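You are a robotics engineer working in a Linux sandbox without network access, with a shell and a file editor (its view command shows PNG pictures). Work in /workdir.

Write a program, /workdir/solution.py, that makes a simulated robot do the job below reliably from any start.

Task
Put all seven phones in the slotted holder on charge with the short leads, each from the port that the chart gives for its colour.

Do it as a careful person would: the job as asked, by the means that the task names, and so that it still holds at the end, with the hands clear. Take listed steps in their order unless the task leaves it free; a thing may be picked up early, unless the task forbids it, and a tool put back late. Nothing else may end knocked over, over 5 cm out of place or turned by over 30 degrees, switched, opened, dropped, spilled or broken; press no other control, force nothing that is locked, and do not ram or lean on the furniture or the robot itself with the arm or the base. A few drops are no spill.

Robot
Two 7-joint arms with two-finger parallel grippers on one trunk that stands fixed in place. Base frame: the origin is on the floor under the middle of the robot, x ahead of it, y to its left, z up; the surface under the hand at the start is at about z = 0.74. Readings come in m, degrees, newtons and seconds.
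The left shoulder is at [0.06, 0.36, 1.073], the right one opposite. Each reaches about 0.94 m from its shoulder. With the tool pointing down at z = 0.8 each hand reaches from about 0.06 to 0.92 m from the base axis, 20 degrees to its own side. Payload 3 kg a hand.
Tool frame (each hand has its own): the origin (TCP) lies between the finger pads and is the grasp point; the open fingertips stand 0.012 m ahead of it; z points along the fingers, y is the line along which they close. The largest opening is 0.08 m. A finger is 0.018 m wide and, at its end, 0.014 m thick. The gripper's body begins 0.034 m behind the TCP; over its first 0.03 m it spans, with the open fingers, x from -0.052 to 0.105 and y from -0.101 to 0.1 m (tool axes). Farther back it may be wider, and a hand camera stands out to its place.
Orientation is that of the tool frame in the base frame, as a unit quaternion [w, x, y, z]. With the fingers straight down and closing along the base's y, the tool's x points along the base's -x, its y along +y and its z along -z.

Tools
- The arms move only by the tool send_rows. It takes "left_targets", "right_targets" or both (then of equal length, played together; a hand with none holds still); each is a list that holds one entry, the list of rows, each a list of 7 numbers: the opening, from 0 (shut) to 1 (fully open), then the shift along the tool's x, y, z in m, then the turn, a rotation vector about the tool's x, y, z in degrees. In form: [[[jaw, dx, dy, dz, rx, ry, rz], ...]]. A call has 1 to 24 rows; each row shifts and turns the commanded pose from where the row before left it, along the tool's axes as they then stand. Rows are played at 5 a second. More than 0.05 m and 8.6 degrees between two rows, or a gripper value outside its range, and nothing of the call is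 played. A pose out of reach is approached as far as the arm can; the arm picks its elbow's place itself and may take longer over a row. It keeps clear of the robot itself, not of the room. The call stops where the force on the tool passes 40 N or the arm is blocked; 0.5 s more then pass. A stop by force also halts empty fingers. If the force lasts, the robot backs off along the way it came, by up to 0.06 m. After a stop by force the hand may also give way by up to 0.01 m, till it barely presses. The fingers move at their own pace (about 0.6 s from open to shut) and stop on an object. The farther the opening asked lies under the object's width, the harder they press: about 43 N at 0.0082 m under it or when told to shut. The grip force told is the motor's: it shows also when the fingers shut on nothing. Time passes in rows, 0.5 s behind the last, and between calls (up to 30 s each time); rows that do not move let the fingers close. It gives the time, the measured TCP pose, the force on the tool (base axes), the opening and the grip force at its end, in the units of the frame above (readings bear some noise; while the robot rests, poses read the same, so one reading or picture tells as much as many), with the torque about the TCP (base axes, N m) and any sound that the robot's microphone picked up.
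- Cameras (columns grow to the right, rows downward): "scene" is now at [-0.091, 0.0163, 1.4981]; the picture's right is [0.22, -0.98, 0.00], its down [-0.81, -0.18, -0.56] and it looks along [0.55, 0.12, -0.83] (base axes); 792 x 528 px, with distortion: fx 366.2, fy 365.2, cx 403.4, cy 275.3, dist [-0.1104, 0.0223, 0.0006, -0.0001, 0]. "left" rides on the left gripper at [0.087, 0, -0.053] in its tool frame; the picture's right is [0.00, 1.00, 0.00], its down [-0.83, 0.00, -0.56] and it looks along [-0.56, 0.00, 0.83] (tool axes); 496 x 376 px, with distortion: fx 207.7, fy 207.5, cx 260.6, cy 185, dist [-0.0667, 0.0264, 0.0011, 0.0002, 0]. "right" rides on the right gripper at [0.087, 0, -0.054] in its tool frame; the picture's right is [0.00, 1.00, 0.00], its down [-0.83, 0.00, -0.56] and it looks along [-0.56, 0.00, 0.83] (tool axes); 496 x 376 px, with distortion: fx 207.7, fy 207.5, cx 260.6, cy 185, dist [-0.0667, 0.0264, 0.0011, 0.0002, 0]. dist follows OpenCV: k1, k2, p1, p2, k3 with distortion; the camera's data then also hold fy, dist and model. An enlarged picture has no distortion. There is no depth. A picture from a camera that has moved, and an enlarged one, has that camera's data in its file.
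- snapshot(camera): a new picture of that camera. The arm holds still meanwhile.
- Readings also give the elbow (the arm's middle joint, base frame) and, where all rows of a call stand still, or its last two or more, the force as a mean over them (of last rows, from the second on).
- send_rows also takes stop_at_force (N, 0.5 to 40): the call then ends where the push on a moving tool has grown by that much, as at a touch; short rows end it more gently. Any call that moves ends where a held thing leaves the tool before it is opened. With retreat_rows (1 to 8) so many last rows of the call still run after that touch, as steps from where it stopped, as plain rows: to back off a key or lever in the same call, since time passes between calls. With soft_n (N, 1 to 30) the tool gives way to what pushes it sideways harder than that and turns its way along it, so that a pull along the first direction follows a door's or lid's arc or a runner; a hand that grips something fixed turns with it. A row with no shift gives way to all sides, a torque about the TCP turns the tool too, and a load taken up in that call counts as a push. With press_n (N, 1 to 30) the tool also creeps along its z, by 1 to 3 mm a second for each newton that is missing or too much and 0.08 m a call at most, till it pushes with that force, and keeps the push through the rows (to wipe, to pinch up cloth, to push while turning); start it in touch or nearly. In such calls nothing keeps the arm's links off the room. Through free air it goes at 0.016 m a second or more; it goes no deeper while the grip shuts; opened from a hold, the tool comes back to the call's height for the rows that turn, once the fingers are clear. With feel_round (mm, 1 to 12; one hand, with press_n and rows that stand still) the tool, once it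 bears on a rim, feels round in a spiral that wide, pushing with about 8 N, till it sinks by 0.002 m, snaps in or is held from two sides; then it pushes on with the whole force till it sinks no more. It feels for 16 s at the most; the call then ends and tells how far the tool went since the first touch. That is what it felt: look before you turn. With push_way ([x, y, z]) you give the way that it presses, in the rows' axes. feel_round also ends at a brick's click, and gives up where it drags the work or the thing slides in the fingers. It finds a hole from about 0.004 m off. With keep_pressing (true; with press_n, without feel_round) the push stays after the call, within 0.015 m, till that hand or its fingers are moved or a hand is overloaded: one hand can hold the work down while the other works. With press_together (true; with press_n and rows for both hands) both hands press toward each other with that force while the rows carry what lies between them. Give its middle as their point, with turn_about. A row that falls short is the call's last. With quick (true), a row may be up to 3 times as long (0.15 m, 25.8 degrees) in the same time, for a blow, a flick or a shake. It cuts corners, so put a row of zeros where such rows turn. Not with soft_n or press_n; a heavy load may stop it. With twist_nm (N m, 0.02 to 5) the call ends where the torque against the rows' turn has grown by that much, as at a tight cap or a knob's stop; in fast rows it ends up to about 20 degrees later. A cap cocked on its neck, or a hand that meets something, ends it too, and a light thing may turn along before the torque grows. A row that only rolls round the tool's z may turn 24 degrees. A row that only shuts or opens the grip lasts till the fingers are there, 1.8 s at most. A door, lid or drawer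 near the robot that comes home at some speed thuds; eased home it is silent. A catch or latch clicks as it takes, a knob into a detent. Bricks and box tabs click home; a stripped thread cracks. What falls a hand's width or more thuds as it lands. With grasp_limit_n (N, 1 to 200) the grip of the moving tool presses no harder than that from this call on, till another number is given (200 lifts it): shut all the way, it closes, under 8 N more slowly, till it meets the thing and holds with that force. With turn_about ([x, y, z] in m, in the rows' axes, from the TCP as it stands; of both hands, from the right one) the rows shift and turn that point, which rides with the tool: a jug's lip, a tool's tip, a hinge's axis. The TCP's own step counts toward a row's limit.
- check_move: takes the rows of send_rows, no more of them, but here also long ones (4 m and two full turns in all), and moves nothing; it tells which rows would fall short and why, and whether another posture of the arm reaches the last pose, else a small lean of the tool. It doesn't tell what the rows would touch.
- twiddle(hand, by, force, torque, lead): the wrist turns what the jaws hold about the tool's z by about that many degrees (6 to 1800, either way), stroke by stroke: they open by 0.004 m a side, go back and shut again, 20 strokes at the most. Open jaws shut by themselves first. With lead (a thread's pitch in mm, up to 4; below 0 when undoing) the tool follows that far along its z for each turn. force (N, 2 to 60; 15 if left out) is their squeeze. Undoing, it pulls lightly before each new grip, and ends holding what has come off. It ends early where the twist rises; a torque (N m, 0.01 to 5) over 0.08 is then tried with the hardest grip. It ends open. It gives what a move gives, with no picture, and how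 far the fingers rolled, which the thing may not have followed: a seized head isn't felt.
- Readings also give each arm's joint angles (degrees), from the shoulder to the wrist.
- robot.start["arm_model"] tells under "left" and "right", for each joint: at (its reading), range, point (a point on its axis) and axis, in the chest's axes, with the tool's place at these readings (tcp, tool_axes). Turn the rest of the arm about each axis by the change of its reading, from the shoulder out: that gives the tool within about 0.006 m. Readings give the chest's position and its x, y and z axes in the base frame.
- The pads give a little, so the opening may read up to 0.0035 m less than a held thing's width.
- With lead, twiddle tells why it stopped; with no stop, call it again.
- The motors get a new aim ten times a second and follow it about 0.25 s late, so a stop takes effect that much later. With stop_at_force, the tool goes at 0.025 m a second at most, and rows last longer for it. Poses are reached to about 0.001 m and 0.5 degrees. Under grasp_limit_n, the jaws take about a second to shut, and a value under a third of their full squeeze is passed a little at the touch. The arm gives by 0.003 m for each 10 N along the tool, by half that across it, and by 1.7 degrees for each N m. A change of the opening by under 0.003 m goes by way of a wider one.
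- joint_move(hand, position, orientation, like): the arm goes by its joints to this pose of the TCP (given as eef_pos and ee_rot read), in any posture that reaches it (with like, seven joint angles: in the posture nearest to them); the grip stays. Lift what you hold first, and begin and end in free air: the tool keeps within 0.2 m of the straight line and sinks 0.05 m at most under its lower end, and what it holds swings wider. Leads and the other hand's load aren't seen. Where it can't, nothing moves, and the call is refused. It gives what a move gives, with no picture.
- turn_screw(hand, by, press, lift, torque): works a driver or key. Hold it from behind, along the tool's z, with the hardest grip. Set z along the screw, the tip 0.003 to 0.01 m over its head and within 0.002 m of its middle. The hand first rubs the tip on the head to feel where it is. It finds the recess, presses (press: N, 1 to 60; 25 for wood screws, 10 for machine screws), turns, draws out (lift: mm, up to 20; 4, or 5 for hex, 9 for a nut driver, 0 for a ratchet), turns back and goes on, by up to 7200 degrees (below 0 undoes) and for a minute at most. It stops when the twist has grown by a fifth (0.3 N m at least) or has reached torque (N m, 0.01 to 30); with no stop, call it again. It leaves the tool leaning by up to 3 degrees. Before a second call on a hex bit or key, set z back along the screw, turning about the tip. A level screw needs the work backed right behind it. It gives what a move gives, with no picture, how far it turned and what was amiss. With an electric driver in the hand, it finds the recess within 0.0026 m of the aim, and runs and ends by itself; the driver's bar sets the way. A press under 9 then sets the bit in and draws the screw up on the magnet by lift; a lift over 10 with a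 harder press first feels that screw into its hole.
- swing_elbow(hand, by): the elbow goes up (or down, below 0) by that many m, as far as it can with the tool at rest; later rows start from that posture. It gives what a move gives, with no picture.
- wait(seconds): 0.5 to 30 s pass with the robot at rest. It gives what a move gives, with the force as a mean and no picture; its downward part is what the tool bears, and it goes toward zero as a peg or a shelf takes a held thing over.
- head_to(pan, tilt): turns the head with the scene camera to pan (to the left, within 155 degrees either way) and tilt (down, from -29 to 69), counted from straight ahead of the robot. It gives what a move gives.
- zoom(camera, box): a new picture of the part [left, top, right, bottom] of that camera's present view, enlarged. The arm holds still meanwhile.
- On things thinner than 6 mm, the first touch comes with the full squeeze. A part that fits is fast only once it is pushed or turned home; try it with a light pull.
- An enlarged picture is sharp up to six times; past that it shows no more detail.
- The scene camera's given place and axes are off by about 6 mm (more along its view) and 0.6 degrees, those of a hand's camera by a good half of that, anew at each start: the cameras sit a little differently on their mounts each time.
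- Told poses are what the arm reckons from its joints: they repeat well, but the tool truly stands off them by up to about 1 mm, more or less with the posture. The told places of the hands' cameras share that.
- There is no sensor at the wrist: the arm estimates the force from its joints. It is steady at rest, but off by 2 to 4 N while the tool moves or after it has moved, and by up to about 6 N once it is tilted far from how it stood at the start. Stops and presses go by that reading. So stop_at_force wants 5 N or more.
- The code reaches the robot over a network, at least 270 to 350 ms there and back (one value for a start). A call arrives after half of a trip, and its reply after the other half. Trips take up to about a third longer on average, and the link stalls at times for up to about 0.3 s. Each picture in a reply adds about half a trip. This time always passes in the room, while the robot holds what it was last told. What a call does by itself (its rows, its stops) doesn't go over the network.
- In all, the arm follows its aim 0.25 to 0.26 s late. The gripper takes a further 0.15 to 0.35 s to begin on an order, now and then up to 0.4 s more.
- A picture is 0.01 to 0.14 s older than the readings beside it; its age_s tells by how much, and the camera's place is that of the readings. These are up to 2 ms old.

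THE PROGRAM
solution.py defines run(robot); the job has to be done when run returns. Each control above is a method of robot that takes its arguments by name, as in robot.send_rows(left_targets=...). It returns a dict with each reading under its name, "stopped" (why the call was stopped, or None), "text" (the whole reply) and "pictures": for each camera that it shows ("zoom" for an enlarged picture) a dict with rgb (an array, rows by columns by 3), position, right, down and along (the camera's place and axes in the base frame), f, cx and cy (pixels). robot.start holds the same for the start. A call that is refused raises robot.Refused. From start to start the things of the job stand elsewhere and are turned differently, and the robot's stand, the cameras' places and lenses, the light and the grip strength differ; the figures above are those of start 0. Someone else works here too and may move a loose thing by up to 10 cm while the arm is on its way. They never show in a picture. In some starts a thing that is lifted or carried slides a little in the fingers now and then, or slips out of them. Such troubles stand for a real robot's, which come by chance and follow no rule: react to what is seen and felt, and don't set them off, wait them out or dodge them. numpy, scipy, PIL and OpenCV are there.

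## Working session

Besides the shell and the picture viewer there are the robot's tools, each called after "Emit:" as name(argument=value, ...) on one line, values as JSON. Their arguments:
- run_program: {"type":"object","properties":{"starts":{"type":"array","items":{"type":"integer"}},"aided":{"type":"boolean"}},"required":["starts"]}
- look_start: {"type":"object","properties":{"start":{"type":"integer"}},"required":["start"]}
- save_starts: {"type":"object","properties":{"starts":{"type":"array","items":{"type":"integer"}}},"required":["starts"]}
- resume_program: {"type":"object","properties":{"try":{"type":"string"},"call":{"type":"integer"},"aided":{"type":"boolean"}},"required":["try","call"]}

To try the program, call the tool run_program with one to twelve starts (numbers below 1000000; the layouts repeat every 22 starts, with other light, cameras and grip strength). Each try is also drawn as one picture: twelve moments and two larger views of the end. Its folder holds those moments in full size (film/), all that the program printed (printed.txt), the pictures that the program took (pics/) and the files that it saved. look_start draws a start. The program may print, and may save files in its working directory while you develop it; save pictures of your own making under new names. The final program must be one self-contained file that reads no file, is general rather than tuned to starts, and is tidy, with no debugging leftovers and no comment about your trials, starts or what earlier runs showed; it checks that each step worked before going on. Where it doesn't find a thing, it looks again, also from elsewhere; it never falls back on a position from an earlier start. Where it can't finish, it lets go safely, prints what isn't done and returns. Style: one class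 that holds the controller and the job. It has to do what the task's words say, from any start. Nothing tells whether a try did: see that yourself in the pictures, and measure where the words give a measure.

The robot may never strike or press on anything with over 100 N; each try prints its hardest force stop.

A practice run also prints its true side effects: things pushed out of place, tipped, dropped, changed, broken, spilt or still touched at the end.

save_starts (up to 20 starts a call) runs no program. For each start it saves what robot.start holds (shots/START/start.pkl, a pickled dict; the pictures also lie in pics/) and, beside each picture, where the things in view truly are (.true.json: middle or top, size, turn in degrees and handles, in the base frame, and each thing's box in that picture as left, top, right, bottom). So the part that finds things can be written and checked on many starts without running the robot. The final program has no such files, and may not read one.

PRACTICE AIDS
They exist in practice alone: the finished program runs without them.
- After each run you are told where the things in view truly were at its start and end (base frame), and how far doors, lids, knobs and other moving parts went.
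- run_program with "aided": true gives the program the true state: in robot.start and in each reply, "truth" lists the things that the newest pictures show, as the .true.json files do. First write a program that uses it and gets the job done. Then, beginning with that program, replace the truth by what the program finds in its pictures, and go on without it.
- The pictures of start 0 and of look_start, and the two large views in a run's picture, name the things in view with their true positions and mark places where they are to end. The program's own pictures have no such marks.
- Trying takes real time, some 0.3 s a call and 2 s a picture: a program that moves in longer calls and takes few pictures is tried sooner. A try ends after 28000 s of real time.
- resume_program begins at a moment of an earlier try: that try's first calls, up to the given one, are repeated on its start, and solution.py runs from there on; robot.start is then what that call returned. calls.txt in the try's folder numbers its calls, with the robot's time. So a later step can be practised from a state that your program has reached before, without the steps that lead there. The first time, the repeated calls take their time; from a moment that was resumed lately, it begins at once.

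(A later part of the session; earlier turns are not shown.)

```bash
cd /workdir; cat src/c_robot.py
```

```text
class Charging:
    """The controller and the job. A step that fails raises RuntimeError and is tried anew."""

    def __init__(self, robot):
        self.robot = robot
        self.state = robot.start
        self.aim = {hand: self.tool(hand) for hand in HANDS}
        self.opening = {hand: self.state[hand + "_width"] for hand in HANDS}
        self.lens = dict(robot.start["pictures"])
        self.mount = {hand: inverse(self.tool(hand)) @ camera_pose(self.lens[hand]) for hand in HANDS}
        self.correction = {camera: np.zeros(6) for camera in self.lens}
        chest = pose(self.state["chest position"], np.array(self.state["chest axes"]).T)
        self.arm = {hand: self.arm_model(robot.start["arm_model"][hand], chest) for hand in HANDS}
        self.station = None
        self.sockets = None
        self.targets = None
        self.held = {}
        self.trail = {}
        self.seated = set()
        self.tried = []
        self.troubles = 0

    # Arm kinematics

    @staticmethod
    def arm_model(model, chest):
        axes = np.array(model["tool_axes"])
        return {
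            "at": np.radians(model["at"]),
            "range": np.radians(model["range"]),
            "points": carry(chest, model["point"]),
            "axes": np.array([chest[:3, :3] @ unit(axis) for axis in model["axis"]]),
            "tool": chest @ pose(model["tcp"], axes_of(axes[2], axes[1])),
        }

    def forward(self, hand, joints):
        """Tool pose, joint places and Jacobian at these joint angles (radians)."""
        arm = self.arm[hand]
        spin, shift, points, axes = np.eye(3), np.zeros(3), [], []
        for point, axis, angle in zip(arm["points"], arm["axes"], joints - arm["at"]):
            points.append(spin @ point + shift)
            axes.append(spin @ axis)
            spin = spin @ cv2.Rodrigues(axis * angle)[0]
            shift = points[-1] - spin @ point
        tool = pose(shift, spin) @ arm["tool"]
        points, axes = np.array(points), np.array(axes)
        return tool, points, np.vstack([np.cross(axes, tool[:3, 3] - points).T, axes.T])

    def solve(self, hand, goal, joints, rounds):
        """Joint angles near the given ones for a pose, the error left, and the joint places."""
        for _ in range(rounds):
            tool, points, jacobian = self.forward(hand, joints)
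            error = np.r_[goal[:3, 3] - tool[:3, 3], tool[:3, :3] @ rotation_between(tool, goal)]
            if abs(error).max() < 1e-3:
                break
            change = jacobian.T @ np.linalg.solve(jacobian @ jacobian.T + 2e-4 * np.eye(6), error)
            joints = np.clip(joints + change * min(1, 0.3 / abs(change).max()), *self.arm[hand]["range"].T)
        return joints, abs(error).max(), points

    def strain(self, hand, joints, path):
        """How awkward a path is from these joint angles: 0 is easy, over 1 cannot be done."""
        low, high = self.arm[hand]["range"].T
        here, worst = self.forward(hand, joints)[0], 0.0
        for goal in path:
            count = steps_between(here, goal, 0.05, 10)
            for step in range(1, count + 1):
                before = joints
                joints, error, points = self.solve(hand, between(here, goal, step / count), joints, 8)
                if error > 0.004:
                    return 2.0
                margin = np.degrees(np.minimum(joints - low, high - joints)) * [1, 1, 1, 2, 1, 1, 1]
                worst = max(worst, 1 - margin.min() / 45, (75 - np.degrees(joints[3])) / 45,
                            min(0.8, np.degrees(abs(joints - before).max()) / 50), (1.2 - points[3, 2]) / 0.25,
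                            (0.33 - np.hypot(*points[3, :2])) / 0.16)
            here = goal
        return worst

    def postures(self, hand, path):
        """Joint angles to begin a path with, each with the strain on that path."""
        heading = np.degrees(np.arctan2(-SIDE[hand] * path[0][1, 0], -path[0][0, 0]))
        heading = (heading + 250) % 360 - 250
        for index, seed in enumerate(POSTURES):
            joints, error, _ = self.solve(hand, path[0], np.radians(seed + np.eye(7)[6] * heading), 40)
            if error < 0.002:
                yield max(self.strain(hand, joints, path), 0.3) + 0.008 * index, joints

    def posture_for(self, hand, path):
        """An easy one of those postures, else the least awkward one."""
        best = (2.0, None)
        for option in self.postures(hand, path):
            best = min(best, option, key=lambda option: option[0])
            if best[0] < 0.35:
                break
        return best

    def stages(self, hand, goal, joints, play):
        """Poses with joint angles that lead to a goal and its posture, within some play of the straight way."""
        start, first = self.aim[hand], self.joints(hand)
        least = min(self.headroom(start), self.headroom(goal), 0.06) - 0.02
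        for count in range(1, 9):
            stages = [(start, first)]
            for share in np.arange(1, count + 1) / count:
                place = between(start, goal, share)
                angles, error, _ = self.solve(hand, place, first + (joints - first) * share, 30)
                passed = [self.forward(hand, step)[0] for step in np.linspace(stages[-1][1], angles, 7)]
                if (error > 0.002 or gap(passed[3], between(stages[-1][0], place, 0.5))[0] > play
                        or min(map(self.headroom, passed)) < least):
                    break
                stages.append((place, angles))
            else:
                return stages[1:]
        return []

    # Motion

    def tool(self, hand):
        w, x, y, z = self.state[hand + "_ee_rot"]
        return pose(self.state[hand + "_eef_pos"], Rotation.from_quat([x, y, z, w]).as_matrix())

    def joints(self, hand):
        return np.radians(self.state[hand + "_joint angles"])

    def width(self, hand):
        return self.state[hand + "_width"]

    def row(self, hand, a, b):
        shift = (inverse(a) @ b)[:3, 3]
        numbers = [min(1.0, self.opening[hand] / FULL_OPENING), *shift, *np.degrees(rotation_between(a, b))]
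        return [float(number) for number in numbers]

    def send(self, rows, **options):
        """Plays rows; tells whether all were played in full."""
        try:
            self.state = self.robot.send_rows(**{hand + "_targets": [rows[hand]] for hand in rows}, **options)
        except self.robot.Refused as refusal:
            raise RuntimeError(f"a move was refused: {refusal}")
        return not self.state["stopped"] and "as far as the arm can" not in self.state["text"]

    def travel(self, paths, step=0.045, swing=8.0, **options):
        """Takes hands along their lists of poses, together; tells whether they got there."""
        tracks = {hand: [self.aim[hand]] for hand in paths}
        for stage in range(max(map(len, paths.values()))):
            legs = {hand: (tracks[hand][-1], path[min(stage, len(path) - 1)]) for hand, path in paths.items()}
            count = max(steps_between(a, b, step, swing) for a, b in legs.values())
            for hand, (a, b) in legs.items():
                tracks[hand] += [between(a, b, (index + 1) / count) for index in range(count)]
        rows = {hand: [self.row(hand, a, b) for a, b in zip(track, track[1:])] for hand, track in tracks.items()}
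        arrived = all(self.send({hand: rows[hand][first:first + 24] for hand in rows}, **options)
                      for first in range(0, max(map(len, rows.values())), 24))
        for hand, track in tracks.items():
            distance, angle = gap(track[-1], self.tool(hand))
            self.aim[hand] = track[-1] if arrived and distance < 0.002 and angle < 1.5 else self.tool(hand)
        return arrived

    def go(self, hand, *path, **options):
        self.go_both({hand: path}, **options)

    def go_both(self, paths, **options):
        if not self.travel(paths, **options):
            raise RuntimeError(f"a move ended early: {self.state['stopped'] or 'out of reach'}")

    def jump(self, hand, goal, *onward):
        """Takes a hand through free air to a pose, in a posture that suits the poses to follow."""
        options = [option for option in self.postures(hand, [goal, *onward]) if option[0] < 1]
        high = shifted(goal, Z * max(0.05, 1.05 - goal[2, 3]))
        for lifted in (False, True):
            if lifted and options:
                self.rise(hand)
            options.sort(key=lambda option: option[0] + 0.05 * abs(option[1][1])
                         + 0.03 * abs(option[1] - self.joints(hand)).max())
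            if any(self.glide(hand, goal, joints) for _, joints in options):
                return
            for _, joints in options:
                if self.glide(hand, high, self.solve(hand, high, joints, 30)[0]) and self.glide(hand, goal, joints):
                    return
        raise RuntimeError(f"the {hand} arm finds no way")

    def glide(self, hand, goal, joints):
        """Takes a hand to a pose and a posture by its joints; tells whether there was a safe way."""
        play = 0.035 + 0.25 * gap(self.aim[hand], goal)[0] + 0.3 * max(0, self.headroom(goal) - 0.05)
        stages = self.stages(hand, goal, joints, min(play, 0.17))
        for stage in stages:
            self.move_joints(hand, *stage)
        return bool(stages)

    def rise(self, hand):
        """Takes a hand straight up and then to its resting place, in the plain posture."""
        log("  rise", hand)  # DBG
        self.travel({hand: [shifted(self.aim[hand], [0, 0.08 * SIDE[hand], max(0, 1.08 - self.aim[hand][2, 3])])]})
        self.move_joints(hand, self.resting(hand), self.posture_for(hand, [self.resting(hand)])[1])

    def move_joints(self, hand, goal, joints):
        x, y, z, w = Rotation.from_matrix(goal[:3, :3]).as_quat()
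        try:
            self.state = self.robot.joint_move(
                hand=hand, position=goal[:3, 3].tolist(), orientation=[float(v) for v in (w, x, y, z)],
                like=np.degrees(joints).tolist())
        except self.robot.Refused as refusal:
            log("  refused", hand, goal[:3, 3] * 1000, "%.2f" % self.strain(hand, self.joints(hand), [goal]))  # DBG
            if self.strain(hand, self.joints(hand), [goal]) >= 1:
                raise RuntimeError(f"a move was refused: {refusal}")
            self.go(hand, goal)
            return
        log("  like off", np.degrees(self.joints(hand) - joints).round()) if abs(self.joints(hand) - joints).max() > 0.1 else 0  # DBG
        self.aim[hand] = self.tool(hand) if self.state["stopped"] else goal
        if self.state["stopped"]:
            raise RuntimeError(f"a move ended early: {self.state['stopped']}")

    def bring(self, hand, goal, *onward):
        """Carries a load to a pose, by the way of turning and in the posture that suit the poses to follow.

        Gives the poses and joint angles that lead back.
        """
        trail = [(self.aim[hand], self.joints(hand))]
        options = [(self.strain(hand, self.joints(hand), route + list(onward)) + 0.05 * index, route, [])
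                   for index, route in enumerate(routes(self.aim[hand], goal))]
        if min(option[0] for option in options) > 0.65:
            for strain, posture in self.postures(hand, [goal, *onward]):
                stages = self.stages(hand, goal, posture, 0.03) if strain < 1 else []
                if stages:
                    options.append((strain + 0.02 * len(stages), [], stages))
        strain, route, stages = min(options, key=lambda option: option[0])
        log("  bring", hand, "%.2f" % strain, len(route) if route else "stages %d" % len(stages)) if strain > 0.6 or stages else 0  # DBG
        if route:
            self.go(hand, *route, step=0.035)
        for stage in stages:
            self.move_joints(hand, *stage)
        return (trail + stages[:-1])[::-1]

    def carry_both(self, paths):
        """Takes both hands along their lists of poses with a lead between them, each in a posture that suits."""
        for hand, path in paths.items():
            if self.strain(hand, self.joints(hand), path) > 0.9:
                self.bring(hand, self.aim[hand], *path)
        self.go_both(paths, step=0.035)

    def grip(self, hand, opening):
        self.opening[hand] = opening
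        self.send({hand: [self.row(hand, pose(), pose())]})

    def resting(self, hand):
        """The place where a hand waits, out of the head's view."""
        middle = 0 if self.station is None else round(self.station[1, 3], 1)
        return pose([0.45, middle + 0.45 * SIDE[hand], 1.08], DOWN)

    def rest(self, hand):
        if gap(self.resting(hand), self.tool(hand))[0] > 0.01:
            self.jump(hand, self.resting(hand))

    # Pictures

    def mounted(self, camera):
        """Where a camera is now, as the robot tells it."""
        return camera_pose(self.lens[camera]) if camera == "scene" else self.tool(camera) @ self.mount[camera]

    def look(self, camera, points, margin=0.0):
        """An enlarged picture that holds these points and a margin round them."""
        lens = self.lens[camera]
        size = np.array(lens["rgb"].shape[1::-1], float)
        local = carry(inverse(self.mounted(camera) @ nudge(self.correction[camera])), np.atleast_2d(points))
        depth = np.maximum(local[:, 2:], 0.02)
        flat = np.clip(local[:, :2] / depth, -1.5, 1.5)
        radius = (flat ** 2).sum(axis=1, keepdims=True)
        k1, k2 = lens.get("dist", (0, 0))[:2]
        pixels = flat * (1 + k1 * radius + k2 * radius ** 2) * lens["f"] + [lens["cx"], lens["cy"]]
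        low = (pixels - margin / depth * lens["f"]).min(axis=0)
        high = (pixels + margin / depth * lens["f"]).max(axis=0)
        half = size / 2 * np.clip(((high - low) / size).max(), 1 / 6, 1)
        middle = np.clip((low + high) / 2, half, size - half)
        box = [int(round(edge)) for edge in (*(middle - half), *(middle + half))]
        picture = self.robot.zoom(camera=camera, box=box)["pictures"]["zoom"]
        return self.corrected({"camera": camera, "told": camera_pose(picture), "rgb": picture["rgb"],
                               "f": picture["f"], "centre": np.array([picture["cx"], picture["cy"]])})

    def corrected(self, view, correction=None):
        correction = self.correction[view["camera"]] if correction is None else correction
        return dict(view, pose=view["told"] @ nudge(correction))

    def viewpoint(self, hand, target, axes, distance):
        """The tool pose that gives its camera these axes and puts the target straight ahead."""
        return pose(target - axes[:, 2] * distance, axes) @ inverse(self.mount[hand])

    def turn_head(self, pan, tilt):
        self.state = self.robot.head_to(pan=float(pan), tilt=float(tilt))
        self.lens["scene"] = self.robot.snapshot(camera="scene")["pictures"]["scene"]
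```

```bash
cd /workdir; cat src/d_station.py; cat dev.py test_kink.py test_fault.py
```

```text
    # The station

    def at(self, x, y, z):
        return carry(self.station, [x, y, z])

    def ports(self):
        return carry(self.station, np.outer((COUNT // 2 - np.arange(COUNT)) * PITCH, Y))

    def clearance(self, tool, opening):
        """How far the hand at this pose keeps from the charger, the holder and the phones."""
        points = carry(inverse(self.station) @ tool, hand_points(round(opening, 3)))
        return box_distance(points, STATION_BOXES.mean(axis=2), np.diff(STATION_BOXES, axis=2)[..., 0] / 2)

    def headroom(self, tool):
        """How far a hand keeps from the table, and from the station with the leads that arch over it."""
        points = carry(tool, hand_points(0.036))
        if self.station is None:
            return points[:, 2].min() - TABLE_HEIGHT - 0.2
        arches = box_distance(carry(inverse(self.station), points), np.array([[0.09, 0, 0.07]]), [0.1, 0.13, 0.13])
        return min(points[:, 2].min() - self.at(0, 0, MAT_LEVEL)[2], arches, self.clearance(tool, 0.036))

    def find_station(self):
        """Finds the row of ports with the row of sockets behind it, from the head."""
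        for head, middle in ((None, 0.0), ((0, 50), 0.0), ((25, 50), 0.3), ((-25, 50), -0.3)):
            if head:
                self.turn_head(*head)
            plane = pose([0.65, middle, TABLE_HEIGHT - MAT_LEVEL])
            view = self.look("scene", grid(plane, [-0.2, 0.28], [-0.33, 0.33]).reshape(-1, 3))
            score, self.station = self.search_rows(view, plane)
            if score > 0.5:
                self.sockets = self.ports() + self.station[:3, :3] @ SOCKET_ROW
                return
        raise RuntimeError("the charger was not found")

    @staticmethod
    def search_rows(view, plane, step=0.001):
        """The best row of seven evenly spaced slots: its score and its frame."""
        grey = np.log(view["rgb"].mean(axis=2, dtype=np.float32) + 10)
        xs, ys = span(0.28, step), span(0.36, step)
        ports, sockets = (
            slot_match(sample(grey, project(view, grid(shifted(plane, Z * height), xs, ys))), half, step, 0.003)
            for height, half in ((0, PORT_HALF), (SOCKET_ROW[2], SOCKET_HALF)))
        peaks = np.argwhere((ports == cv2.dilate(ports, np.ones((7, 7)))) & (ports > 0.5))
        ports, sockets = cv2.dilate(ports, np.ones((3, 3))), cv2.dilate(sockets, np.ones((9, 9)))
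        length = (COUNT - 1) * PITCH / step
        best = (0.0, None)
        for right in peaks:
            offsets = peaks - right
            for offset in offsets[(abs(np.hypot(*offsets.T) / length - 1) < 0.06) & (offsets[:, 1] > 0.9 * length)]:
                cells = right + np.outer(np.linspace(0, 1, COUNT), offset)
                axes = axes_of(Z, np.r_[offset, 0])
                in_front = sample(ports, cells[None, :, ::-1], 0)
                behind = sample(sockets, (cells + axes[:2, 0] * SOCKET_ROW[0] / step)[None, :, ::-1], 0)
                score = 0.35 * (in_front.mean() + in_front.min()) + 0.3 * behind.mean()
                if score > best[0]:
                    best = (score, plane @ pose([*(cells.mean(axis=0) * step + [xs[0], ys[0]]), 0], axes))
        return best

    def slot_scores(self, view, slot, half, reach, step):
        """Match of one slot round its expected place."""
        rgb = view["rgb"].astype(np.float32)
        grey = rgb.mean(axis=2) if half == PORT_HALF else rgb.min(axis=2) + 0.3 * rgb.max(axis=2)
        cells = span(reach + 0.008, step)
        patch = sample(grey, project(view, grid(pose(slot, self.station[:3, :3]), cells, cells)))
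        edge = int(round(0.008 / step))
        return slot_match(patch, half, step, 0.001)[edge:-edge, edge:-edge]

    def sight_row(self, view, slots, half, reach, step=0.00025):
        """Pixel positions of a row's slots, by number; the row as a whole is found first."""
        scores = [self.slot_scores(view, slot, half, reach, step) for slot in slots]
        common = peak(cv2.GaussianBlur(sum(cv2.dilate(score, np.ones((9, 9))) for score in scores), (0, 0), 3))
        rows, columns = np.indices(scores[0].shape)
        far = np.hypot(rows - common[0], columns - common[1]) * step > 0.003
        sightings = {}
        for number, (slot, score) in enumerate(zip(slots, scores)):
            score = np.where(far, np.minimum(score, 0.3), score)
            shift = (peak(score) - len(score) // 2) * step
            pixel = project(view, slot + self.station[:3, :2] @ shift)
            if score.max() > 0.6 and in_picture(view, pixel, 10):
                sightings[number] = pixel
        return sightings

    def calibrate(self):
        """Measures the slots and the cameras' true mounts together, from several views and a touch."""
        views, heights = [self.look("scene", np.vstack([self.ports(), self.sockets]), 0.03)], []
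        for hand in HANDS:
            stands = []
            for side, back, yaw in ((0, 42, 0), (-25, 25, -45), (20, 36, 30)):
                axes = (self.station[:3, :3] @ turn(X, side * SIDE[hand]) @ turn(Y, -back)
                        @ turn(Z, yaw * SIDE[hand]) @ axes_of(-Z, X))
                stands.append(self.viewpoint(hand, self.at(*SOCKET_ROW / 2), axes, 0.23))
            self.opening[hand] = FULL_OPENING
            self.jump(hand, *stands)
            for stand in stands:
                self.go(hand, stand)
                if len(views) == 1:
                    self.refind_station(hand)
                views.append(self.look(hand, np.vstack([self.ports(), self.sockets]), 0.025))
            if self.adjust(views, 0.012, heights) > 1.0:
                raise RuntimeError("the ports and sockets could not be measured")
            heights.append(self.feel_height(hand))
            self.rest(hand)
        if self.adjust(views, 0.006, heights) > 1.0:
            raise RuntimeError("the ports and sockets could not be measured")
        return [self.corrected(view) for view in views]

    def refind_station(self, hand):
        """Finds the rows anew from close by, and moves the head camera's reckoning along."""
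        score, station = self.search_rows(self.look(hand, np.vstack([self.ports(), self.sockets]), 0.05), self.station)
        if score < 0.5:
            raise RuntimeError("the charger is not where the head saw it")
        self.correction["scene"][:3] += self.mounted("scene")[:3, :3].T @ (station - self.station)[:3, 3]
        self.station = station
        self.sockets = self.ports() + station[:3, :3] @ SOCKET_ROW

    def feel_height(self, hand):
        """The height of the charger's top, felt with the edge of the fingertips in front of the ports."""
        edge = pose([FINGER_HALF, 0, FINGER_TIP])
        touch = self.station @ pose([-0.016, PITCH / 2 * SIDE[hand], 0], turn(Y, -25) @ DOWN) @ inverse(edge)
        self.opening[hand] = 0.004
        self.go(hand, shifted(touch, self.station[:3, :3] @ [-0.04, 0, 0.1]), shifted(touch, Z * 0.014))
        self.travel({hand: [shifted(touch, Z * -0.014)]}, step=0.0012, stop_at_force=6)
        felt = self.state["stopped"]
        height = (self.tool(hand) @ edge)[2, 3]
        self.go(hand, shifted(touch, Z * 0.03), shifted(touch, self.station[:3, :3] @ [-0.08, 0, 0.16]))
        if not felt or abs(height - self.station[2, 3]) > 0.012:
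            raise RuntimeError("the charger's top was not felt where it was seen")
        return height

    def adjust(self, views, reach, heights):
        """Fits the station and the mounts to the slots seen; gives the usual error in pixels."""
        sightings = []
        for index, view in enumerate(map(self.corrected, views)):
            for first, slots, half in ((0, self.ports(), PORT_HALF), (COUNT, self.sockets, SOCKET_HALF)):
                found = self.sight_row(view, slots, half, reach)
                sightings += [(index, first + number, pixel) for number, pixel in found.items()]
        if len(sightings) < 4 * len(views):
            return np.inf
        shots, numbers, pixels = (np.array(column) for column in zip(*sightings))
        cameras, station = list(self.correction), self.station
        ports = carry(inverse(station), self.ports())
        play = np.array([[0.006, 0.006, 0.015, 0.01, 0.01, 0.01] if camera == "scene"
                         else np.repeat([0.0035, 0.006], 3) for camera in cameras])

        def unpack(values):
            place, sockets, corrections, wobbles = np.split(values, np.cumsum([4, 3 * COUNT, play.size]))
            return (station @ nudge([*place[:3], 0, 0, place[3]]), sockets.reshape(-1, 3),
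                    corrections.reshape(-1, 6), wobbles.reshape(-1, 6))

        def residuals(values):
            place, offsets, corrections, wobbles = unpack(values)
            points = carry(place, np.vstack([ports, ports + SOCKET_ROW + offsets]))
            seen = np.array([project(self.corrected(view, corrections[cameras.index(view["camera"])] + wobble), points)
                             for view, wobble in zip(views, wobbles)])
            parts = ((seen[shots, numbers] - pixels) / 0.4, offsets / 0.001, (place[2, 3] - np.array(heights)) / 0.0005,
                     corrections / play, wobbles / np.repeat([0.0006, 0.002], 3))
            return np.concatenate([part.ravel() for part in parts])

        guess = np.r_[np.zeros(4 + 3 * COUNT), *self.correction.values(), np.zeros(6 * len(views))]
        fit = least_squares(residuals, guess, loss="soft_l1", f_scale=2, x_scale=0.001)
        self.station, offsets, corrections, _ = unpack(fit.x)
        self.sockets = carry(self.station, ports + SOCKET_ROW + offsets)
        self.correction = dict(zip(cameras, corrections))
        return 0.4 * np.median(abs(fit.fun[:2 * len(sightings)]))

    def phone_colours(self, views):
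        """The phones' colours from left to right, read on their top ends beside the sockets."""
        along = np.r_[np.linspace(-0.022, -0.009, 6), np.linspace(0.009, 0.022, 6)]
        colours = []
        for socket in self.sockets:
            points = grid(pose(socket, self.station[:3, :3]), along, span(0.002, 0.001))
            samples = [sample(view["rgb"], project(view, points)) for view in views]
            colours.append(np.median(np.reshape(samples, (-1, 3)), axis=0))
        names, worst = name_colours(colours)
        if worst > 0.7:
            raise RuntimeError("the phones' colours could not be told")
        return names

    def read_chart(self):
        """The colours of the chart's cards, from port 1 to port 7."""
        for width in (0.3, 0.45):
            view = self.look("scene", [self.at(x, y, z) for x in (0.1, 0.3) for y in (-width, width)
                                       for z in (-0.02, 0.24)])
            worst, names = self.read_cards(view)
            if worst < 0.6:
                return names
        raise RuntimeError("the chart could not be read")

    def read_cards(self, view):
        rgb = cv2.GaussianBlur(view["rgb"], (0, 0), 1).astype(np.float32)
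        shown = np.ones(rgb.shape[:2], np.uint8)
        for socket in self.sockets:
            outline = carry(pose(socket, self.station[:3, :3]), box_corners(0.038, 0.009, -0.14, 0.002))
            cv2.fillConvexPoly(shown, cv2.convexHull(project(view, outline).astype(np.int32)), 0)
        scale = view["f"] / np.linalg.norm(self.at(0.2, 0, 0.1) - view["pose"][:3, 3])
        vivid = (rgb.max(axis=2) > 1.9 * rgb.min(axis=2) + 5).astype(np.uint8) & shown
        vivid = cv2.morphologyEx(vivid, cv2.MORPH_OPEN, disc(0.009 * scale))
        _, _, stats, centres = cv2.connectedComponentsWithStats(vivid)
        areas = stats[:, cv2.CC_STAT_AREA] / scale ** 2
        centres = centres[(areas > 0.0008) & (areas < 0.008)]
        cells = np.stack(np.meshgrid(span(0.3, 0.05), span(0.3, 0.05)), axis=-1).reshape(-1, 2)
        best = (np.inf, None)
        for left, right in itertools.combinations(sorted(centres, key=lambda centre: centre[0]), 2):
            for first, last in itertools.combinations(range(COUNT), 2):
                pitch = (right - left) / (last - first)
                if last - first < 3 or not 0.03 < pitch[0] / scale < 0.09 or abs(pitch[1]) > 0.6 * pitch[0]:
                    continue
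                pixels = (left + np.outer(np.arange(COUNT) - first, pitch))[:, None] + cells * pitch[0]
                weights = sample(shown.astype(np.float32), pixels, 0)[..., None]
                if weights.mean(axis=1).min() > 0.3:
                    names, worst = name_colours((sample(rgb, pixels) * weights).sum(axis=1) / weights.sum(axis=1))
                    best = min(best, (worst, names), key=lambda found: found[0])
        return best


import pickle,time,traceback,re
np.set_printoptions(precision=1,suppress=True,linewidth=250,legacy='1.25')
_n=[0]; _c=[None]; _log=open('log.txt','w'); _calls=open('moves.txt','w')
def log(*a):
    if _c[0] is None: return
    print('%5.0f #%d'%(_c[0].state['t'],_c[0].robot.n),*a,file=_log,flush=True)
def keep(name,views,*rest):
    _n[0]+=1; c=_c[0]
    vs=[{k:v for k,v in w.items() if k!='white'} for w in views]
    for v in vs: v['rgb']=cv2.imencode('.jpg',v['rgb'][:,:,::-1],[1,96])[1]
    pickle.dump(dict(views=vs,rest=rest,station=c.station,sockets=c.sockets,corr=c.correction,mount=c.mount,state={k:v for k,v in c.state.items() if k not in('pictures','arm_model')}),open('k%03d_%s.pkl'%(_n[0],name),'wb'))
_truth=[None]; MOST_TROUBLES=8
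def truth(c,p):
    if _truth[0] is None: return
    T=[t for t in _truth[0] if 'plug' in str(t.get('name',''))]
    if T:
        key=[k for k in T[0] if k in('centre',)][0]
        t=min(T,key=lambda t:np.linalg.norm(np.array(t[key])-p)); log('    truth',((np.array(t[key])-p)*1000).round(1),'yaw',t.get('yaw'),'tilt',t.get('tilt'))
class Spy:
    def __init__(s,r): s.r=r; s.n=0; s.start=r.start; s.Refused=r.Refused
    def __getattr__(s,name):
        f=getattr(s.r,name)
        def g(**k):
            s.n+=1; c=_c[0]; pred={}
            if name=='send_rows' and 'press_n' not in k:
                for h in HANDS:
                    if h+'_targets' in k and len(k[h+'_targets'][0])>1:
                        q=c.joints(h); T=c.forward(h,q)[0]; big=0; low=99
                        for r in k[h+'_targets'][0]:
                            T=T@nudge(np.r_[r[1:4],np.radians(r[4:])]); q2=c.solve(h,T,q,8)[0]; big=max(big,np.degrees(abs(q2-q).max())); q=q2; low=min(low,abs(np.degrees(q[5])))
                        pred[h]=(q,big,low)
            try: o=f(**k)
            except Exception as e:
                print(s.n,name,'REFUSED',e,file=_calls,flush=True); raise
            if o.get('truth'): _truth[0]=o['truth']
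            if 'pop' in o.get('text','') or 'thud' in o.get('text',''): log('HEARD',re.findall(r'heard[^\n]*',o['text']))
            if 'left_joint angles' in o:
                hs=[h for h in HANDS if h+'_targets' in k or k.get('hand')==h]
                for h,(q,big,low) in pred.items():
                    off=abs(np.degrees(q)-o[h+'_joint angles']).max()
                    if off>35 and not o['stopped']: log('  DRIFT',h,'%.0f'%off,np.degrees(q).round(),np.round(o[h+'_joint angles']),'step %.0f q6 %.0f'%(big,low))
                heard=['(%.0f %.0f)'%p[1:] for p in pred.values()]+re.findall(r'heard[^\n]*',o['text'])
                print(s.n,'%.1f'%o['t'],name[:5],*['%s n%d p%s q%s F%s w%.4f'%(h[0],len(k.get(h+'_targets',[[]])[0]),np.round(o[h+'_eef_pos'],3).tolist(),np.round(o[h+'_joint angles']).astype(int).tolist(),o[h+'_wrist_force'],o[h+'_width']) for h in hs],(o['stopped'] or '')[:110],*heard,'FAR' if 'as far as the arm can' in o['text'] else '',file=_calls,flush=True)
            return o
        return g
def run(robot):
    c=_c[0]=Charging(Spy(robot)); t0=time.time()
    try: c.run()
    except Exception as e:
        log(traceback.format_exc()[-900:]); print('EXC',repr(e)[:200])
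    print('real time %.0f'%(time.time()-t0))

import random
MOST_TROUBLES=12
_o={n:getattr(Charging,n) for n in('hang','carry_both','inspect','connect','survey','hardship')}
F={'type':None,'first':None}
def _drop(s,h,why):
    log('INJECT',why,h); s.grip(h,.03); s.state=s.robot.wait(seconds=.5); s.grip(h,0); F['type']=F['more'].pop(0) if F['more'] else None; s.troubles-=1; raise RuntimeError('injected '+why)
def _hang(s,h):
    if F['type']=='whole' and not s.held[h]['ready']:
        hold=min(s.hold_poses(h,s.held[h]['plug']),key=lambda o:o[0]+max(.4,s.strain(h,s.joints(h),[o[1]])))[1]
        f=random.choice([.6,1]); s.bring(h,between(s.aim[h],hold,f)); _drop(s,h,'whole %.1f'%f)
    _o['hang'](s,h)
def _carry(s,p):
    _o['carry_both'](s,p)
    if F['type'] in('slim1','wide1') and all(l['ready'] for l in s.held.values()):
        _drop(s,[h for h,l in s.held.items() if l['kind']==F['type'][:4]][0],F['type'])
def _inspect(s,h):
    if F['type']==s.held[h]['kind']+'2': _drop(s,h,F['type'])
    _o['inspect'](s,h)
def _survey(s):
    r=_o['survey'](s)
    if F['first'] is None: F['first']=[f[2] for f in r]
    return r
def _hardship(s,f):
    return _o['hardship'](s,f)-0.8*all(gap(f[2],p)[0]>.03 for p in F['first'])+1
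def _connect(s,port):
    F['more']=F['plan'].pop(0) if F['plan'] else [None]; F['type']=F['more'].pop(0); log('PLAN',F['type'],F['more'])
    return _o['connect'](s,port)
def _undone(s): return [p for p in F['ports'] if len(s.plugged(p))<2]
Charging.hang=_hang; Charging.carry_both=_carry; Charging.inspect=_inspect; Charging.connect=_connect; Charging.survey=_survey; Charging.hardship=_hardship; Charging.undone=_undone
_run0=run
def run(robot):
    random.seed(float(np.sum(robot.start['pictures']['scene']['rgb'])))
    F['plan']=[['whole','whole'],[random.choice(['wide2','wide2','slim1','wide1'])]]
    F['ports']=sorted(random.sample(range(7),2))
    _run0(robot)

import random
MOST_TROUBLES=12
_o={n:getattr(Charging,n) for n in('hang','carry_both','inspect','pick_pose','connect','press_in','pick')}
F={'type':None,'force':None}
def _drop(s,h,why):
    log('INJECT',why,h); s.grip(h,.03); s.state=s.robot.wait(seconds=.5); s.grip(h,0); F['type']=None; raise RuntimeError('injected '+why)
def _hang(s,h):
    if F['type']=='whole' and not s.held[h]['ready']:
        hold=min(s.hold_poses(h,s.held[h]['plug']),key=lambda o:o[0]+max(.4,s.strain(h,s.joints(h),[o[1]])))[1]
        f=random.choice([.3,.6,1]); s.bring(h,between(s.aim[h],hold,f)); _drop(s,h,'whole %.1f'%f)
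    _o['hang'](s,h)
def _carry(s,p):
    _o['carry_both'](s,p)
    if F['type'] in('slim1','wide1') and all(l['ready'] for l in s.held.values()):
        _drop(s,[h for h,l in s.held.items() if l['kind']==F['type'][:4]][0],F['type'])
def _inspect(s,h):
    if F['type']==s.held[h]['kind']+'2': _drop(s,h,F['type'])
    _o['inspect'](s,h)
def _press(s,h,a,b):
    if F['type']=='wide3' and OTHER[h] in s.held:
        o=OTHER[h]; log('INJECT wide3'); s.grip(o,.03); s.grip(o,0); F['type']=None
    return _o['press_in'](s,h,a,b)
def _pose(s,plug,kind):
    r=_o['pick_pose'](s,plug,kind)
    if F['force']:
        real=itertools.product
        class I:
            def __getattr__(_,n): return getattr(_it,n)
            def product(_,*a,**k): return [F['force']] if a and isinstance(a[0],range) and a[0]==range(-32,33,8) else real(*a,**k)
        globals()['itertools']=I()
        try: r2=_o['pick_pose'](s,plug,kind)
        finally: globals()['itertools']=_it
        if r2[0]>.007: return r2
    return r
_it=itertools
def _pick(s,*a):
    try: _o['pick'](s,*a)
    finally: F['force']=None
def _connect(s,port):
    F['type']=F['plan'].pop(0) if F['plan'] else None
    F['force']=(random.choice([-32,-24,24,32]),random.choice([-35,-21,0,14])); log('PLAN',F['type'],F['force'])
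    return _o['connect'](s,port)
def _undone(s): return [p for p in F['ports'] if len(s.plugged(p))<2]
Charging.hang=_hang; Charging.carry_both=_carry; Charging.inspect=_inspect; Charging.pick_pose=_pose; Charging.connect=_connect; Charging.press_in=_press; Charging.pick=_pick; Charging.undone=_undone
_run0=run
def run(robot):
    random.seed(float(np.sum(robot.start['pictures']['scene']['rgb'])))
    F['plan']=['whole',random.choice(['wide2','wide3']),random.choice(['slim1','wide1','slim2','whole'])]; random.shuffle(F['plan'])
    F['ports']=sorted(random.sample(range(7),3))
    _run0(robot)
```

```bash
cd /workdir; sed -n 1,330p src/e_leads.py
```

```text
    # Picking a lead from the mat

    def mat(self):
        return self.station @ pose(Z * MAT_LEVEL)

    def plug_look(self, camera, points, margin, hanging=False):
        """A picture with the maps that plugs are found in; hanging plugs turn their shaded sides to the camera."""
        view = self.look(camera, points, margin)
        view["white"] = (greyness if hanging else whiteness)(view["rgb"])
        if hanging:
            view["shade"] = np.log(balanced(view["rgb"]).mean(axis=2) + 0.05)
        view["covers"] = []
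        for finger in itertools.chain(*map(self.fingers, HANDS)):
            local = carry(inverse(view["pose"]), [finger.mean(axis=0), np.atleast_2d(points)[0]])
            if local[0, 2] > 0.04 and np.linalg.norm(local[0]) < np.linalg.norm(local[1]):
                view["covers"].append(finger)
        return view

    def fingers(self, hand):
        """The corners of the boxes that a hand's fingers take up."""
        middles, halves = hand_boxes(self.width(hand))
        return [carry(self.tool(hand), middle + box_corners(*half[:2], -half[2], half[2]) * 1.1)
                for middle, half in zip(middles[5:], halves[5:])]

    def survey(self):
        """All plugs that rest on the table, as seen from the head, each with its view."""
        self.rest_both()
        plugs = []
        for side in (1, -1):
            xs, ys = np.arange(-0.29, 0.02, 0.001), span(0.17, 0.001) + side * 0.14
            view = self.plug_look("scene", grid(self.mat(), [-0.27, -0.01], ys[[15, -15]]).reshape(-1, 3), 0)
            plugs += [(*plug, view) for plug in find_plugs(view, self.mat(), xs, ys, PLUGS)]
        keep("survey", [self.wide_look()] + list({id(p[3]): p[3] for p in plugs}.values()), [p[:3] for p in distinct(plugs)])  # DBG
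        return [found for found in distinct(plugs, 0) if found[0] > 0.55]

    @staticmethod
    def section(plug, kind):
        """The width and the height of a resting plug."""
        return abs(axes_of(plug[:3, 2], Z)[:, :2].T @ plug[:3, :2]) @ [PLUGS[kind]["width"], PLUGS[kind]["thick"]]

    def crowding(self, view, plug, kind):
        """How much other leads take up of the fingertips' places beside a plug, 0 to 1."""
        level = pose([*middle_of(plug, kind)[:2], self.mat()[2, 3] + PLAN_HEIGHT], axes_of(Z, plug[:3, 2]))
        beside = self.section(plug, kind)[0] / 2 + np.arange(0.001, FINGER_THICK + 0.007, 0.0005)
        spots = project(view, grid(level, np.r_[-beside, beside], span(0.011, 0.001)))
        _, outline = hull_of(view, carry(plug, np.vstack(plug_parts(kind)[::2])))
        own = ((spots[..., None, :] - outline) * outward(outline)[0]).sum(axis=3).max(axis=2) < 2
        return min(1.0, 12 * np.mean((sample(view["white"], spots, 0) > 0.4) & ~own))

    def pick_pose(self, plug, kind):
        """A grip from above with the camera on the side of the plug's tip: its clearance, pose and opening.

        The hand leans, and is turned off the plug's line, as far as it takes to miss the charger.
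        """
        middle, (width, height) = middle_of(plug, kind), self.section(plug, kind)
        low = max(middle[2] - height / 2, self.mat()[2, 3] + 0.001)
        upright = pose([*middle[:2], low], axes_of(-Z, np.cross(plug[:3, 2], Z)))
        options = []
        for yaw, lean in sorted(itertools.product(range(-32, 33, 8), range(-35, 15, 7)), key=np.linalg.norm):
            corner = FINGER_HALF * np.sin(np.radians(lean))
            grasp = (upright @ pose(axes=turn(Z, yaw)) @ pose([-0.8 * corner, 0, -abs(corner)], turn(Y, -lean))
                     @ pose(-Z * FINGER_TIP))
            opening = (width + 2 * FINGER_HALF * abs(np.sin(np.radians(yaw)))) / np.cos(np.radians(yaw)) + 0.006
            room = min(self.clearance(grasp, opening), self.clearance(shifted(grasp, Z * 0.035), 0.05) - 0.003)
            options.append((room, grasp, opening))
            if room > 0.007:
                break
        return max(options, key=lambda option: option[0])

    def pick_path(self, hand, plug, kind):
        """From a look down on a plug, as steep as there is room for, to the grip and up over the middle of the mat."""
        grasp = self.pick_pose(plug, kind)[1]
        level = axes_of(Z, np.cross(Z, grasp[:3, 1]))
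        looks = [self.viewpoint(hand, middle_of(plug, kind), level @ turn(X, -slant) @ axes_of(-Z, -Y), distance)
                 for distance in (0.17, 0.2, 0.24) for slant in (12, 22, 32, 40, 0, -12)]
        across = self.station[:3, 0] * (-0.165 - carry(inverse(self.station), grasp[:3, 3])[0])
        return [max(looks, key=lambda look: min(self.headroom(look), 0.015)), grasp,
                shifted(grasp, Z * 0.04), shifted(grasp, Z * 0.12 + across)]

    def hardship(self, found):
        """How hard a sighted plug is to pick up, whichever hand does it."""
        share, kind, plug, view = found
        failures = sum(gap(plug, other)[0] < 0.015 for other in self.tried)
        x = carry(inverse(self.station), plug[:3, 3])[0]
        return 0.8 * self.crowding(view, plug, kind) + 5 * max(0, 0.85 - share) + 0.5 * failures + 2 * x

    def choose_pick(self, port):
        """The hand, the plug and the path with which the next lead is best begun."""
        shares = {(hand, kind): self.share_cost(port, hand, kind) for hand in HANDS for kind in PLUGS}
        options = [(self.hardship(found) + shares[hand, found[1]], hand, *found[1:3])
                   for found in self.survey() for hand in HANDS]
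        best = (np.inf,)
        for cost, hand, kind, plug in sorted(options, key=lambda option: option[0]):
            if cost + 0.4 < best[0] and self.pick_pose(plug, kind)[0] > 0.004:
                path = self.pick_path(hand, plug, kind)
                for penalty, hold in self.hold_poses(hand, inverse(path[1]) @ plug):
                    strain = self.posture_for(hand, path + [hold])[0]
                    if strain < 1 and cost + penalty + max(strain, 0.4) < best[0]:
                        best = (cost + penalty + max(strain, 0.4), hand, kind, plug, path + [hold])
        if len(best) == 1:
            raise RuntimeError("no free lead was found")
        log("choose %.2f" % best[0], {k[0][0] + k[1][0]: round(v, 2) for k, v in shares.items()})  # DBG
        return best[1:]

    def sight_resting(self, hand, plug, kind):
        """Measures a resting plug that is near this pose from close by, and leaves the hand over it."""
        self.opening[hand] = 0.05
        self.go(hand, self.pick_path(hand, plug, kind)[0])
        middle = middle_of(plug, kind)
        top = self.plug_look(hand, middle, 0.035)
        plane = pose([*middle[:2], self.mat()[2, 3]], self.station[:3, :3])
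        near = [found for found in find_plugs(top, plane, span(0.04, 0.001), span(0.04, 0.001), PLUGS)
                if np.linalg.norm((middle_of(found[2], found[1]) - middle)[:2]) < 0.012
                and found[2][:3, 2] @ plug[:3, 2] > 0.7]
        if not near or near[0][1] != kind:
            keep("lost", [top], plug, kind)  # DBG
            raise RuntimeError(f"the {kind} plug is not where it was seen")
        plug = near[0][2]
        self.go(hand, shifted(self.pick_pose(plug, kind)[1], Z * 0.035))
        plug, share = self.fit_resting([top, self.plug_look(hand, middle_of(plug, kind), 0.025)], plug, kind)
        log("  fit %.2f top %.2f" % (share, near[0][0]), self.local(plug), "crowd %.2f" % self.crowding(top, plug, kind))  # DBG
        keep("pick", [top], plug, kind)  # DBG
        if share < 0.55 or self.pick_pose(plug, kind)[0] < 0.002:
            raise RuntimeError(f"the {kind} plug cannot be taken where it lies")
        return plug

    def pick(self, hand, kind, plug, path):
        """Picks up the plug that was seen at this pose. A lead that lies under a finger is drawn aside first."""
        self.tried.append(plug)
        log("pick", hand, kind, self.local(plug))  # DBG
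        self.jump(hand, *path)
        for last in (False, False, True):
            plug = self.sight_resting(hand, plug, kind)
            _, grasp, *lift = self.pick_path(hand, plug, kind)
            self.opening[hand] = self.pick_pose(plug, kind)[2]
            self.go(hand, shifted(grasp, Z * 0.025), shifted(grasp, Z * 0.01), step=0.01)
            self.travel({hand: [grasp]}, step=0.004, stop_at_force=7)
            if (self.tool(hand) - grasp)[2, 3] < 0.002 or last:
                break
            log("  blocked", (self.tool(hand) - grasp)[:3, 3] * 1000)  # DBG
            self.draw_aside(hand)
        felt = self.close_on(hand, kind, middle_of(plug, kind), plug[:3, 2] * [1, 1, 0])
        log("  gripped", self.width(hand), (self.tool(hand) - grasp)[:3, 3] * 1000, "lean %.0f yaw %.0f" % (np.degrees(np.arcsin(-grasp[2, 0])), np.degrees(np.arcsin(grasp[:3, 1] @ plug[:3, 2]))))  # DBG
        if felt != kind:
            del self.held[hand]
            raise RuntimeError(f"the fingers do not feel a {kind} plug ({self.width(hand)} m)")
        self.go(hand, *lift, step=0.03)
        self.check_grips()

    def close_on(self, hand, kind, middle, axis, ready=False):
        """Shuts the fingers on a plug, which turns its flats or its edges to them; gives the kind that they feel."""
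        self.grip(hand, 0)
        _, felt, side = min((abs(size[side] - 0.001 - self.width(hand)), name, side)
                            for name, size in PLUGS.items() for side in ("width", "thick"))
        along = axis @ self.tool(hand)[:3, :3] * [1, 0, 1]
        plug = pose(carry(inverse(self.tool(hand)), middle) * [1, 0, 1], axes_of(along, -Y))
        plug = plug @ pose(Z * PLUGS[kind]["length"] / 2, turn(Z, 90 * (side == "width")))
        self.held[hand] = {"kind": kind, "plug": plug, "ready": ready and side == "thick"}
        return felt

    def draw_aside(self, hand):
        """Presses on what lies under a fingertip and opens the fingers, which takes it along."""
        here, rows = self.aim[hand], []
        for widening in [0] * 5 + [0.004] * 7 + [0] * 3:
            self.opening[hand] += widening
            rows.append(self.row(hand, here, here))
        self.send({hand: rows}, press_n=8)
        self.aim[hand] = self.tool(hand)
        log("  drawn", self.width(hand), (self.tool(hand) - here)[:3, 3] * 1000, self.state[hand + "_wrist_force"], self.state["stopped"])  # DBG
        self.go(hand, shifted(here, Z * 0.03), step=0.015)

    @staticmethod
    def fit_resting(views, plug, kind):
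        """The best fit to a plug's outlines, from guesses at several rolls and heights."""
        fits = []
        for roll, lift in itertools.product((0, 45, 90, 135), (0, 0.005, 0.011)):
            sight = unit(views[0]["pose"][:3, 3] - plug[:3, 3])
            guess = shifted(plug, sight * lift) @ pose(axes=turn(Z, roll))
            fits.append(fit_plug(views, guess, kind, (0.005, 0.005, 0.005, 15, 15, 30)))
        return max(fits, key=lambda fit: fit[1])

    def holding(self, hand):
        """Whether the opening of the fingers fits the plug that they should hold."""
        size = PLUGS[self.held[hand]["kind"]]
        most = size["thick"] + 0.0005 if self.held[hand]["ready"] else np.hypot(size["width"], size["thick"])
        return size["thick"] - 0.0016 < self.width(hand) < most

    def check_grips(self):
        for hand, load in self.held.items():
            if not self.holding(hand):
                raise RuntimeError(f"the {load['kind']} plug is not in the fingers ({self.width(hand)} m)")

    # Taking a plug that hangs

    def spot(self, taker):
        """The point in front of the charger where a plug is hung for this hand."""
        return carry(self.mat(), [-0.138, -0.7 * self.station[1, 3] - 0.03 * SIDE[taker], 0.075])

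    def stance(self, hand, point, heading, lean, back=0.0, up=0.0):
        """A tool pose that stands off a point. Heading 0 faces the phones, 90 faces the other hand."""
        facing = self.station[:3, :3] @ turn(Z, -SIDE[hand] * heading)
        return pose(point + facing @ [-back, 0, up], facing @ turn(Y, -lean) @ DOWN)

    def hold_poses(self, hand, plug):
        """Upright tool poses that hang the far end of a lead at the spot, its flats to the phones and away.

        The held plug is given in the tool's frame. Each pose comes with a penalty for being in the other arm's way.
        """
        plug = pose(axes=DOWN) @ plug
        out, rise = unit(-plug[:3, 2] * [1, 1, 0]), -plug[2, 2]
        bend = turn(np.cross(Z, out), 90 + np.degrees(np.arcsin(rise)))
        width = bend @ plug[:3, 0]
        end = plug[:3, 3] + out * (0.068 - 0.013 * rise) - Z * (0.336 - 0.05 * rise)
        yaw = 90 - np.degrees(np.arctan2(width[1], width[0]))
        spins = [self.station[:3, :3] @ turn(Z, yaw + half) for half in (0, 180)]
        return [(0.4 * ((spin @ out)[0] > 0), pose(self.spot(OTHER[hand]) - spin @ end, spin @ DOWN))
                for spin in spins if (spin @ out)[1] * SIDE[hand] < 0.5]

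    def hang(self, hand):
        """Lifts the held lead until its far end hangs at the spot."""
        options = [(penalty + max(0.4, self.strain(hand, self.joints(hand), [hold])), hold)
                   for penalty, hold in self.hold_poses(hand, self.held[hand]["plug"])]
        self.bring(hand, min(options, key=lambda option: option[0])[1])
        self.check_grips()

    def lookout(self, hand):
        """Where a hand looks at the plug that hangs for it."""
        return self.stance(hand, self.spot(hand), 90, 25, 0.13, 0.115)

    def backdrops(self, hand):
        """What the head and this hand see behind the plug that hangs for it; the plug is lifted away meanwhile."""
        holder = OTHER[hand]
        here = self.aim[holder]
        self.travel({holder: [shifted(here, Z * 0.07)]}, step=0.015)
        views = [self.look(camera, self.spot(hand) + Z * 0.02, 0.085) for camera in ("scene", hand)]
        self.go(holder, here, step=0.015)
        return views

    def measure_hanging(self, hand, kind):
        """The pose of the plug that hangs still near the spot; None if there is none."""
        spot, before, backdrops = self.spot(hand), pose(), []
        for attempt in range(7):
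            self.state = self.robot.wait(seconds=1.5 if attempt else 3)
            self.check_grips()
            frame = (spot + Z * 0.02, 0.085) if backdrops else (spot, 0.065)
            views = [self.plug_look(camera, *frame, True) for camera in ("scene", hand, OTHER[hand])]
            for view, backdrop in zip(views, backdrops):
                view.update(white=novelty(view, backdrop), shade=tones(view["rgb"]))
            plug, share = find_hanging(views, spot, kind)
            log("  hang", hand, kind, "%.2f" % share, np.round(fit_plug(views, plug, kind, (0.001,) * 6, 0.0012) and np.array(fit_plug.last[0]) * 100), (middle_of(plug, kind) - spot) * 1000, "tilt", np.degrees(np.arcsin(plug[:2, 2])).round(), "twist %.0f" % (np.degrees(np.arctan(plug[0, 0] / plug[1, 0]))), "B" * bool(backdrops))  # DBG
            keep("hang", views + backdrops, plug, kind, spot)  # DBG
            truth(self, middle_of(plug, kind))  # DBG
            distance, angle = min((gap(plug @ pose(axes=turn(Z, half)), before) for half in (0, 180)), key=max)
            if distance < 0.003 and angle < 15 + 4 * attempt and share > 0.6 - 0.02 * attempt:
                return plug
            if attempt and share < 0.54 and not backdrops:
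                backdrops = self.backdrops(hand)
            before = plug
        return None

    def hanging_grip(self, hand, plug):
        """The best grip on a hanging plug: its cost, whether it is one to plug in with, and the poses that lead to it.

        The hand leans far enough to miss the cable. The fingers turn a slightly twisted plug as they close.
        """
        usual, options = self.stance(hand, plug[:3, 3], 90, LEAN), []
        for spin in np.arange(0, 360, 7.2):
            facing = plug @ pose(axes=turn(Z, spin))
            kink, twist = np.degrees(np.arcsin(facing[2, 0])), abs((spin + 90) % 180 - 90)
            lean = max(LEAN + np.clip(kink, -1, 18) - kink, LEAN - 20)
            ready = twist < 15 and lean < LEAN + 15
            grasp = facing @ (rear_grip(lean) if ready else pose(Z * 0.006) @ rear_grip(lean) @ pose(Z * 0.007))
            cost = gap(grasp, usual)[1] + (twist / 2 if ready else 50)
            options.append((cost, ready, [shifted(grasp, Z * 0.01 - facing[:3, 0] * 0.035), grasp]))
        return min(options, key=lambda option: option[0])

    def rehang(self, hand, plug, kind, attempt):
        """Moves and turns the other hand, so that the plug that hangs like this comes to hang better for this one."""
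        holder, options = OTHER[hand], []
        place = self.spot(hand) + [-0.008 * attempt, 0, 0.008 * attempt + 0.045 * (1 + plug[2, 2])]
        for spin in range(-120, 121, 10):
            move = pose(place, turn(Z, spin)) @ pose(-middle_of(plug, kind))
            goal = move @ self.aim[holder]
            in_the_way = max(0, -goal[0, 0] - 0.5) + 2 * max(0, -goal[1, 0] * SIDE[holder] - 0.4)
            options.append((self.hanging_grip(hand, move @ plug)[0] + 0.1 * abs(spin) + 50 * in_the_way, goal))
        for cost, goal in sorted(options, key=lambda option: option[0]):
            if self.strain(holder, self.joints(holder), [goal]) < 0.9:
                log("  shift holder", np.round(gap(goal, self.aim[holder]), 3).tolist(), "cost %.0f" % cost)  # DBG
                self.travel({holder: [shifted(goal, Z * 0.015), goal]}, step=0.01, swing=5)
                return

    def take_hanging(self, hand):
        """Takes the plug that hangs from the other hand: by its flats from behind if it can, else any way."""
        holder = OTHER[hand]
        kind = OTHER_END[self.held[holder]["kind"]]
        path = [self.lookout(hand), self.stance(hand, self.spot(hand), 90, LEAN, 0.008, 0.015), self.side_by_side(hand)]
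        self.opening[hand] = 0.036
        if self.strain(hand, self.joints(hand), path) > 0.7 or gap(self.aim[hand], path[0])[0] > 0.01:
            self.jump(hand, *path)
        for attempt in range(4):
            plug = self.measure_hanging(hand, kind)
            if plug is None:
                break
            cost, ready, (before, grasp) = self.hanging_grip(hand, plug)
            log("  grip cost %.0f" % cost, ready, "room %.3f" % min(map(self.headroom, (before, grasp))), "strain %.2f" % self.strain(hand, self.joints(hand), [before, grasp]))  # DBG
            if (cost > 34 + 35 * attempt or min(self.headroom(before), self.headroom(grasp)) < 0.004
                    or self.strain(hand, self.joints(hand), [before, grasp]) > 0.95):
                self.rehang(hand, plug, kind, attempt)
                continue
            self.go(hand, before, swing=6)
            self.go(hand, grasp, step=0.012)
            self.close_on(hand, kind, middle_of(plug, kind), plug[:3, 2], ready)
            log("  taken", self.width(hand), "lean %.0f" % grip_lean(self.held[hand]["plug"]), ready)  # DBG
            self.check_grips()
            if not self.held[hand]["ready"] or plug[2, 2] > -0.94 and not self.held[holder]["ready"]:
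                self.straighten(hand)
            return
        self.rest(hand)
        self.lay_down(holder)
        raise RuntimeError(f"the hanging {kind} plug could not be taken")

    def straighten(self, puller):
        """Draws the lead gently taut between the hands, in line with both plugs, which takes kinks out of it."""
        leans = {hand: grip_lean(load["plug"]) for hand, load in self.held.items()}
        middle, lean = (self.spot("left") + self.spot("right")) / 2 + Z * 0.16, max(sum(leans.values()) / 2 - 90, -12)
        paths = {}
        for hand, load in self.held.items():
            slope = np.radians(np.clip((leans[hand] - leans[OTHER[hand]]) / 2, -25, 25))
            taut = self.stance(hand, middle, 90, lean, 0.165 * np.cos(slope), 0.165 * np.sin(slope))
            paths[hand] = [self.side_by_side(hand), taut @ pose(-middle_of(load["plug"], load["kind"]))]
```

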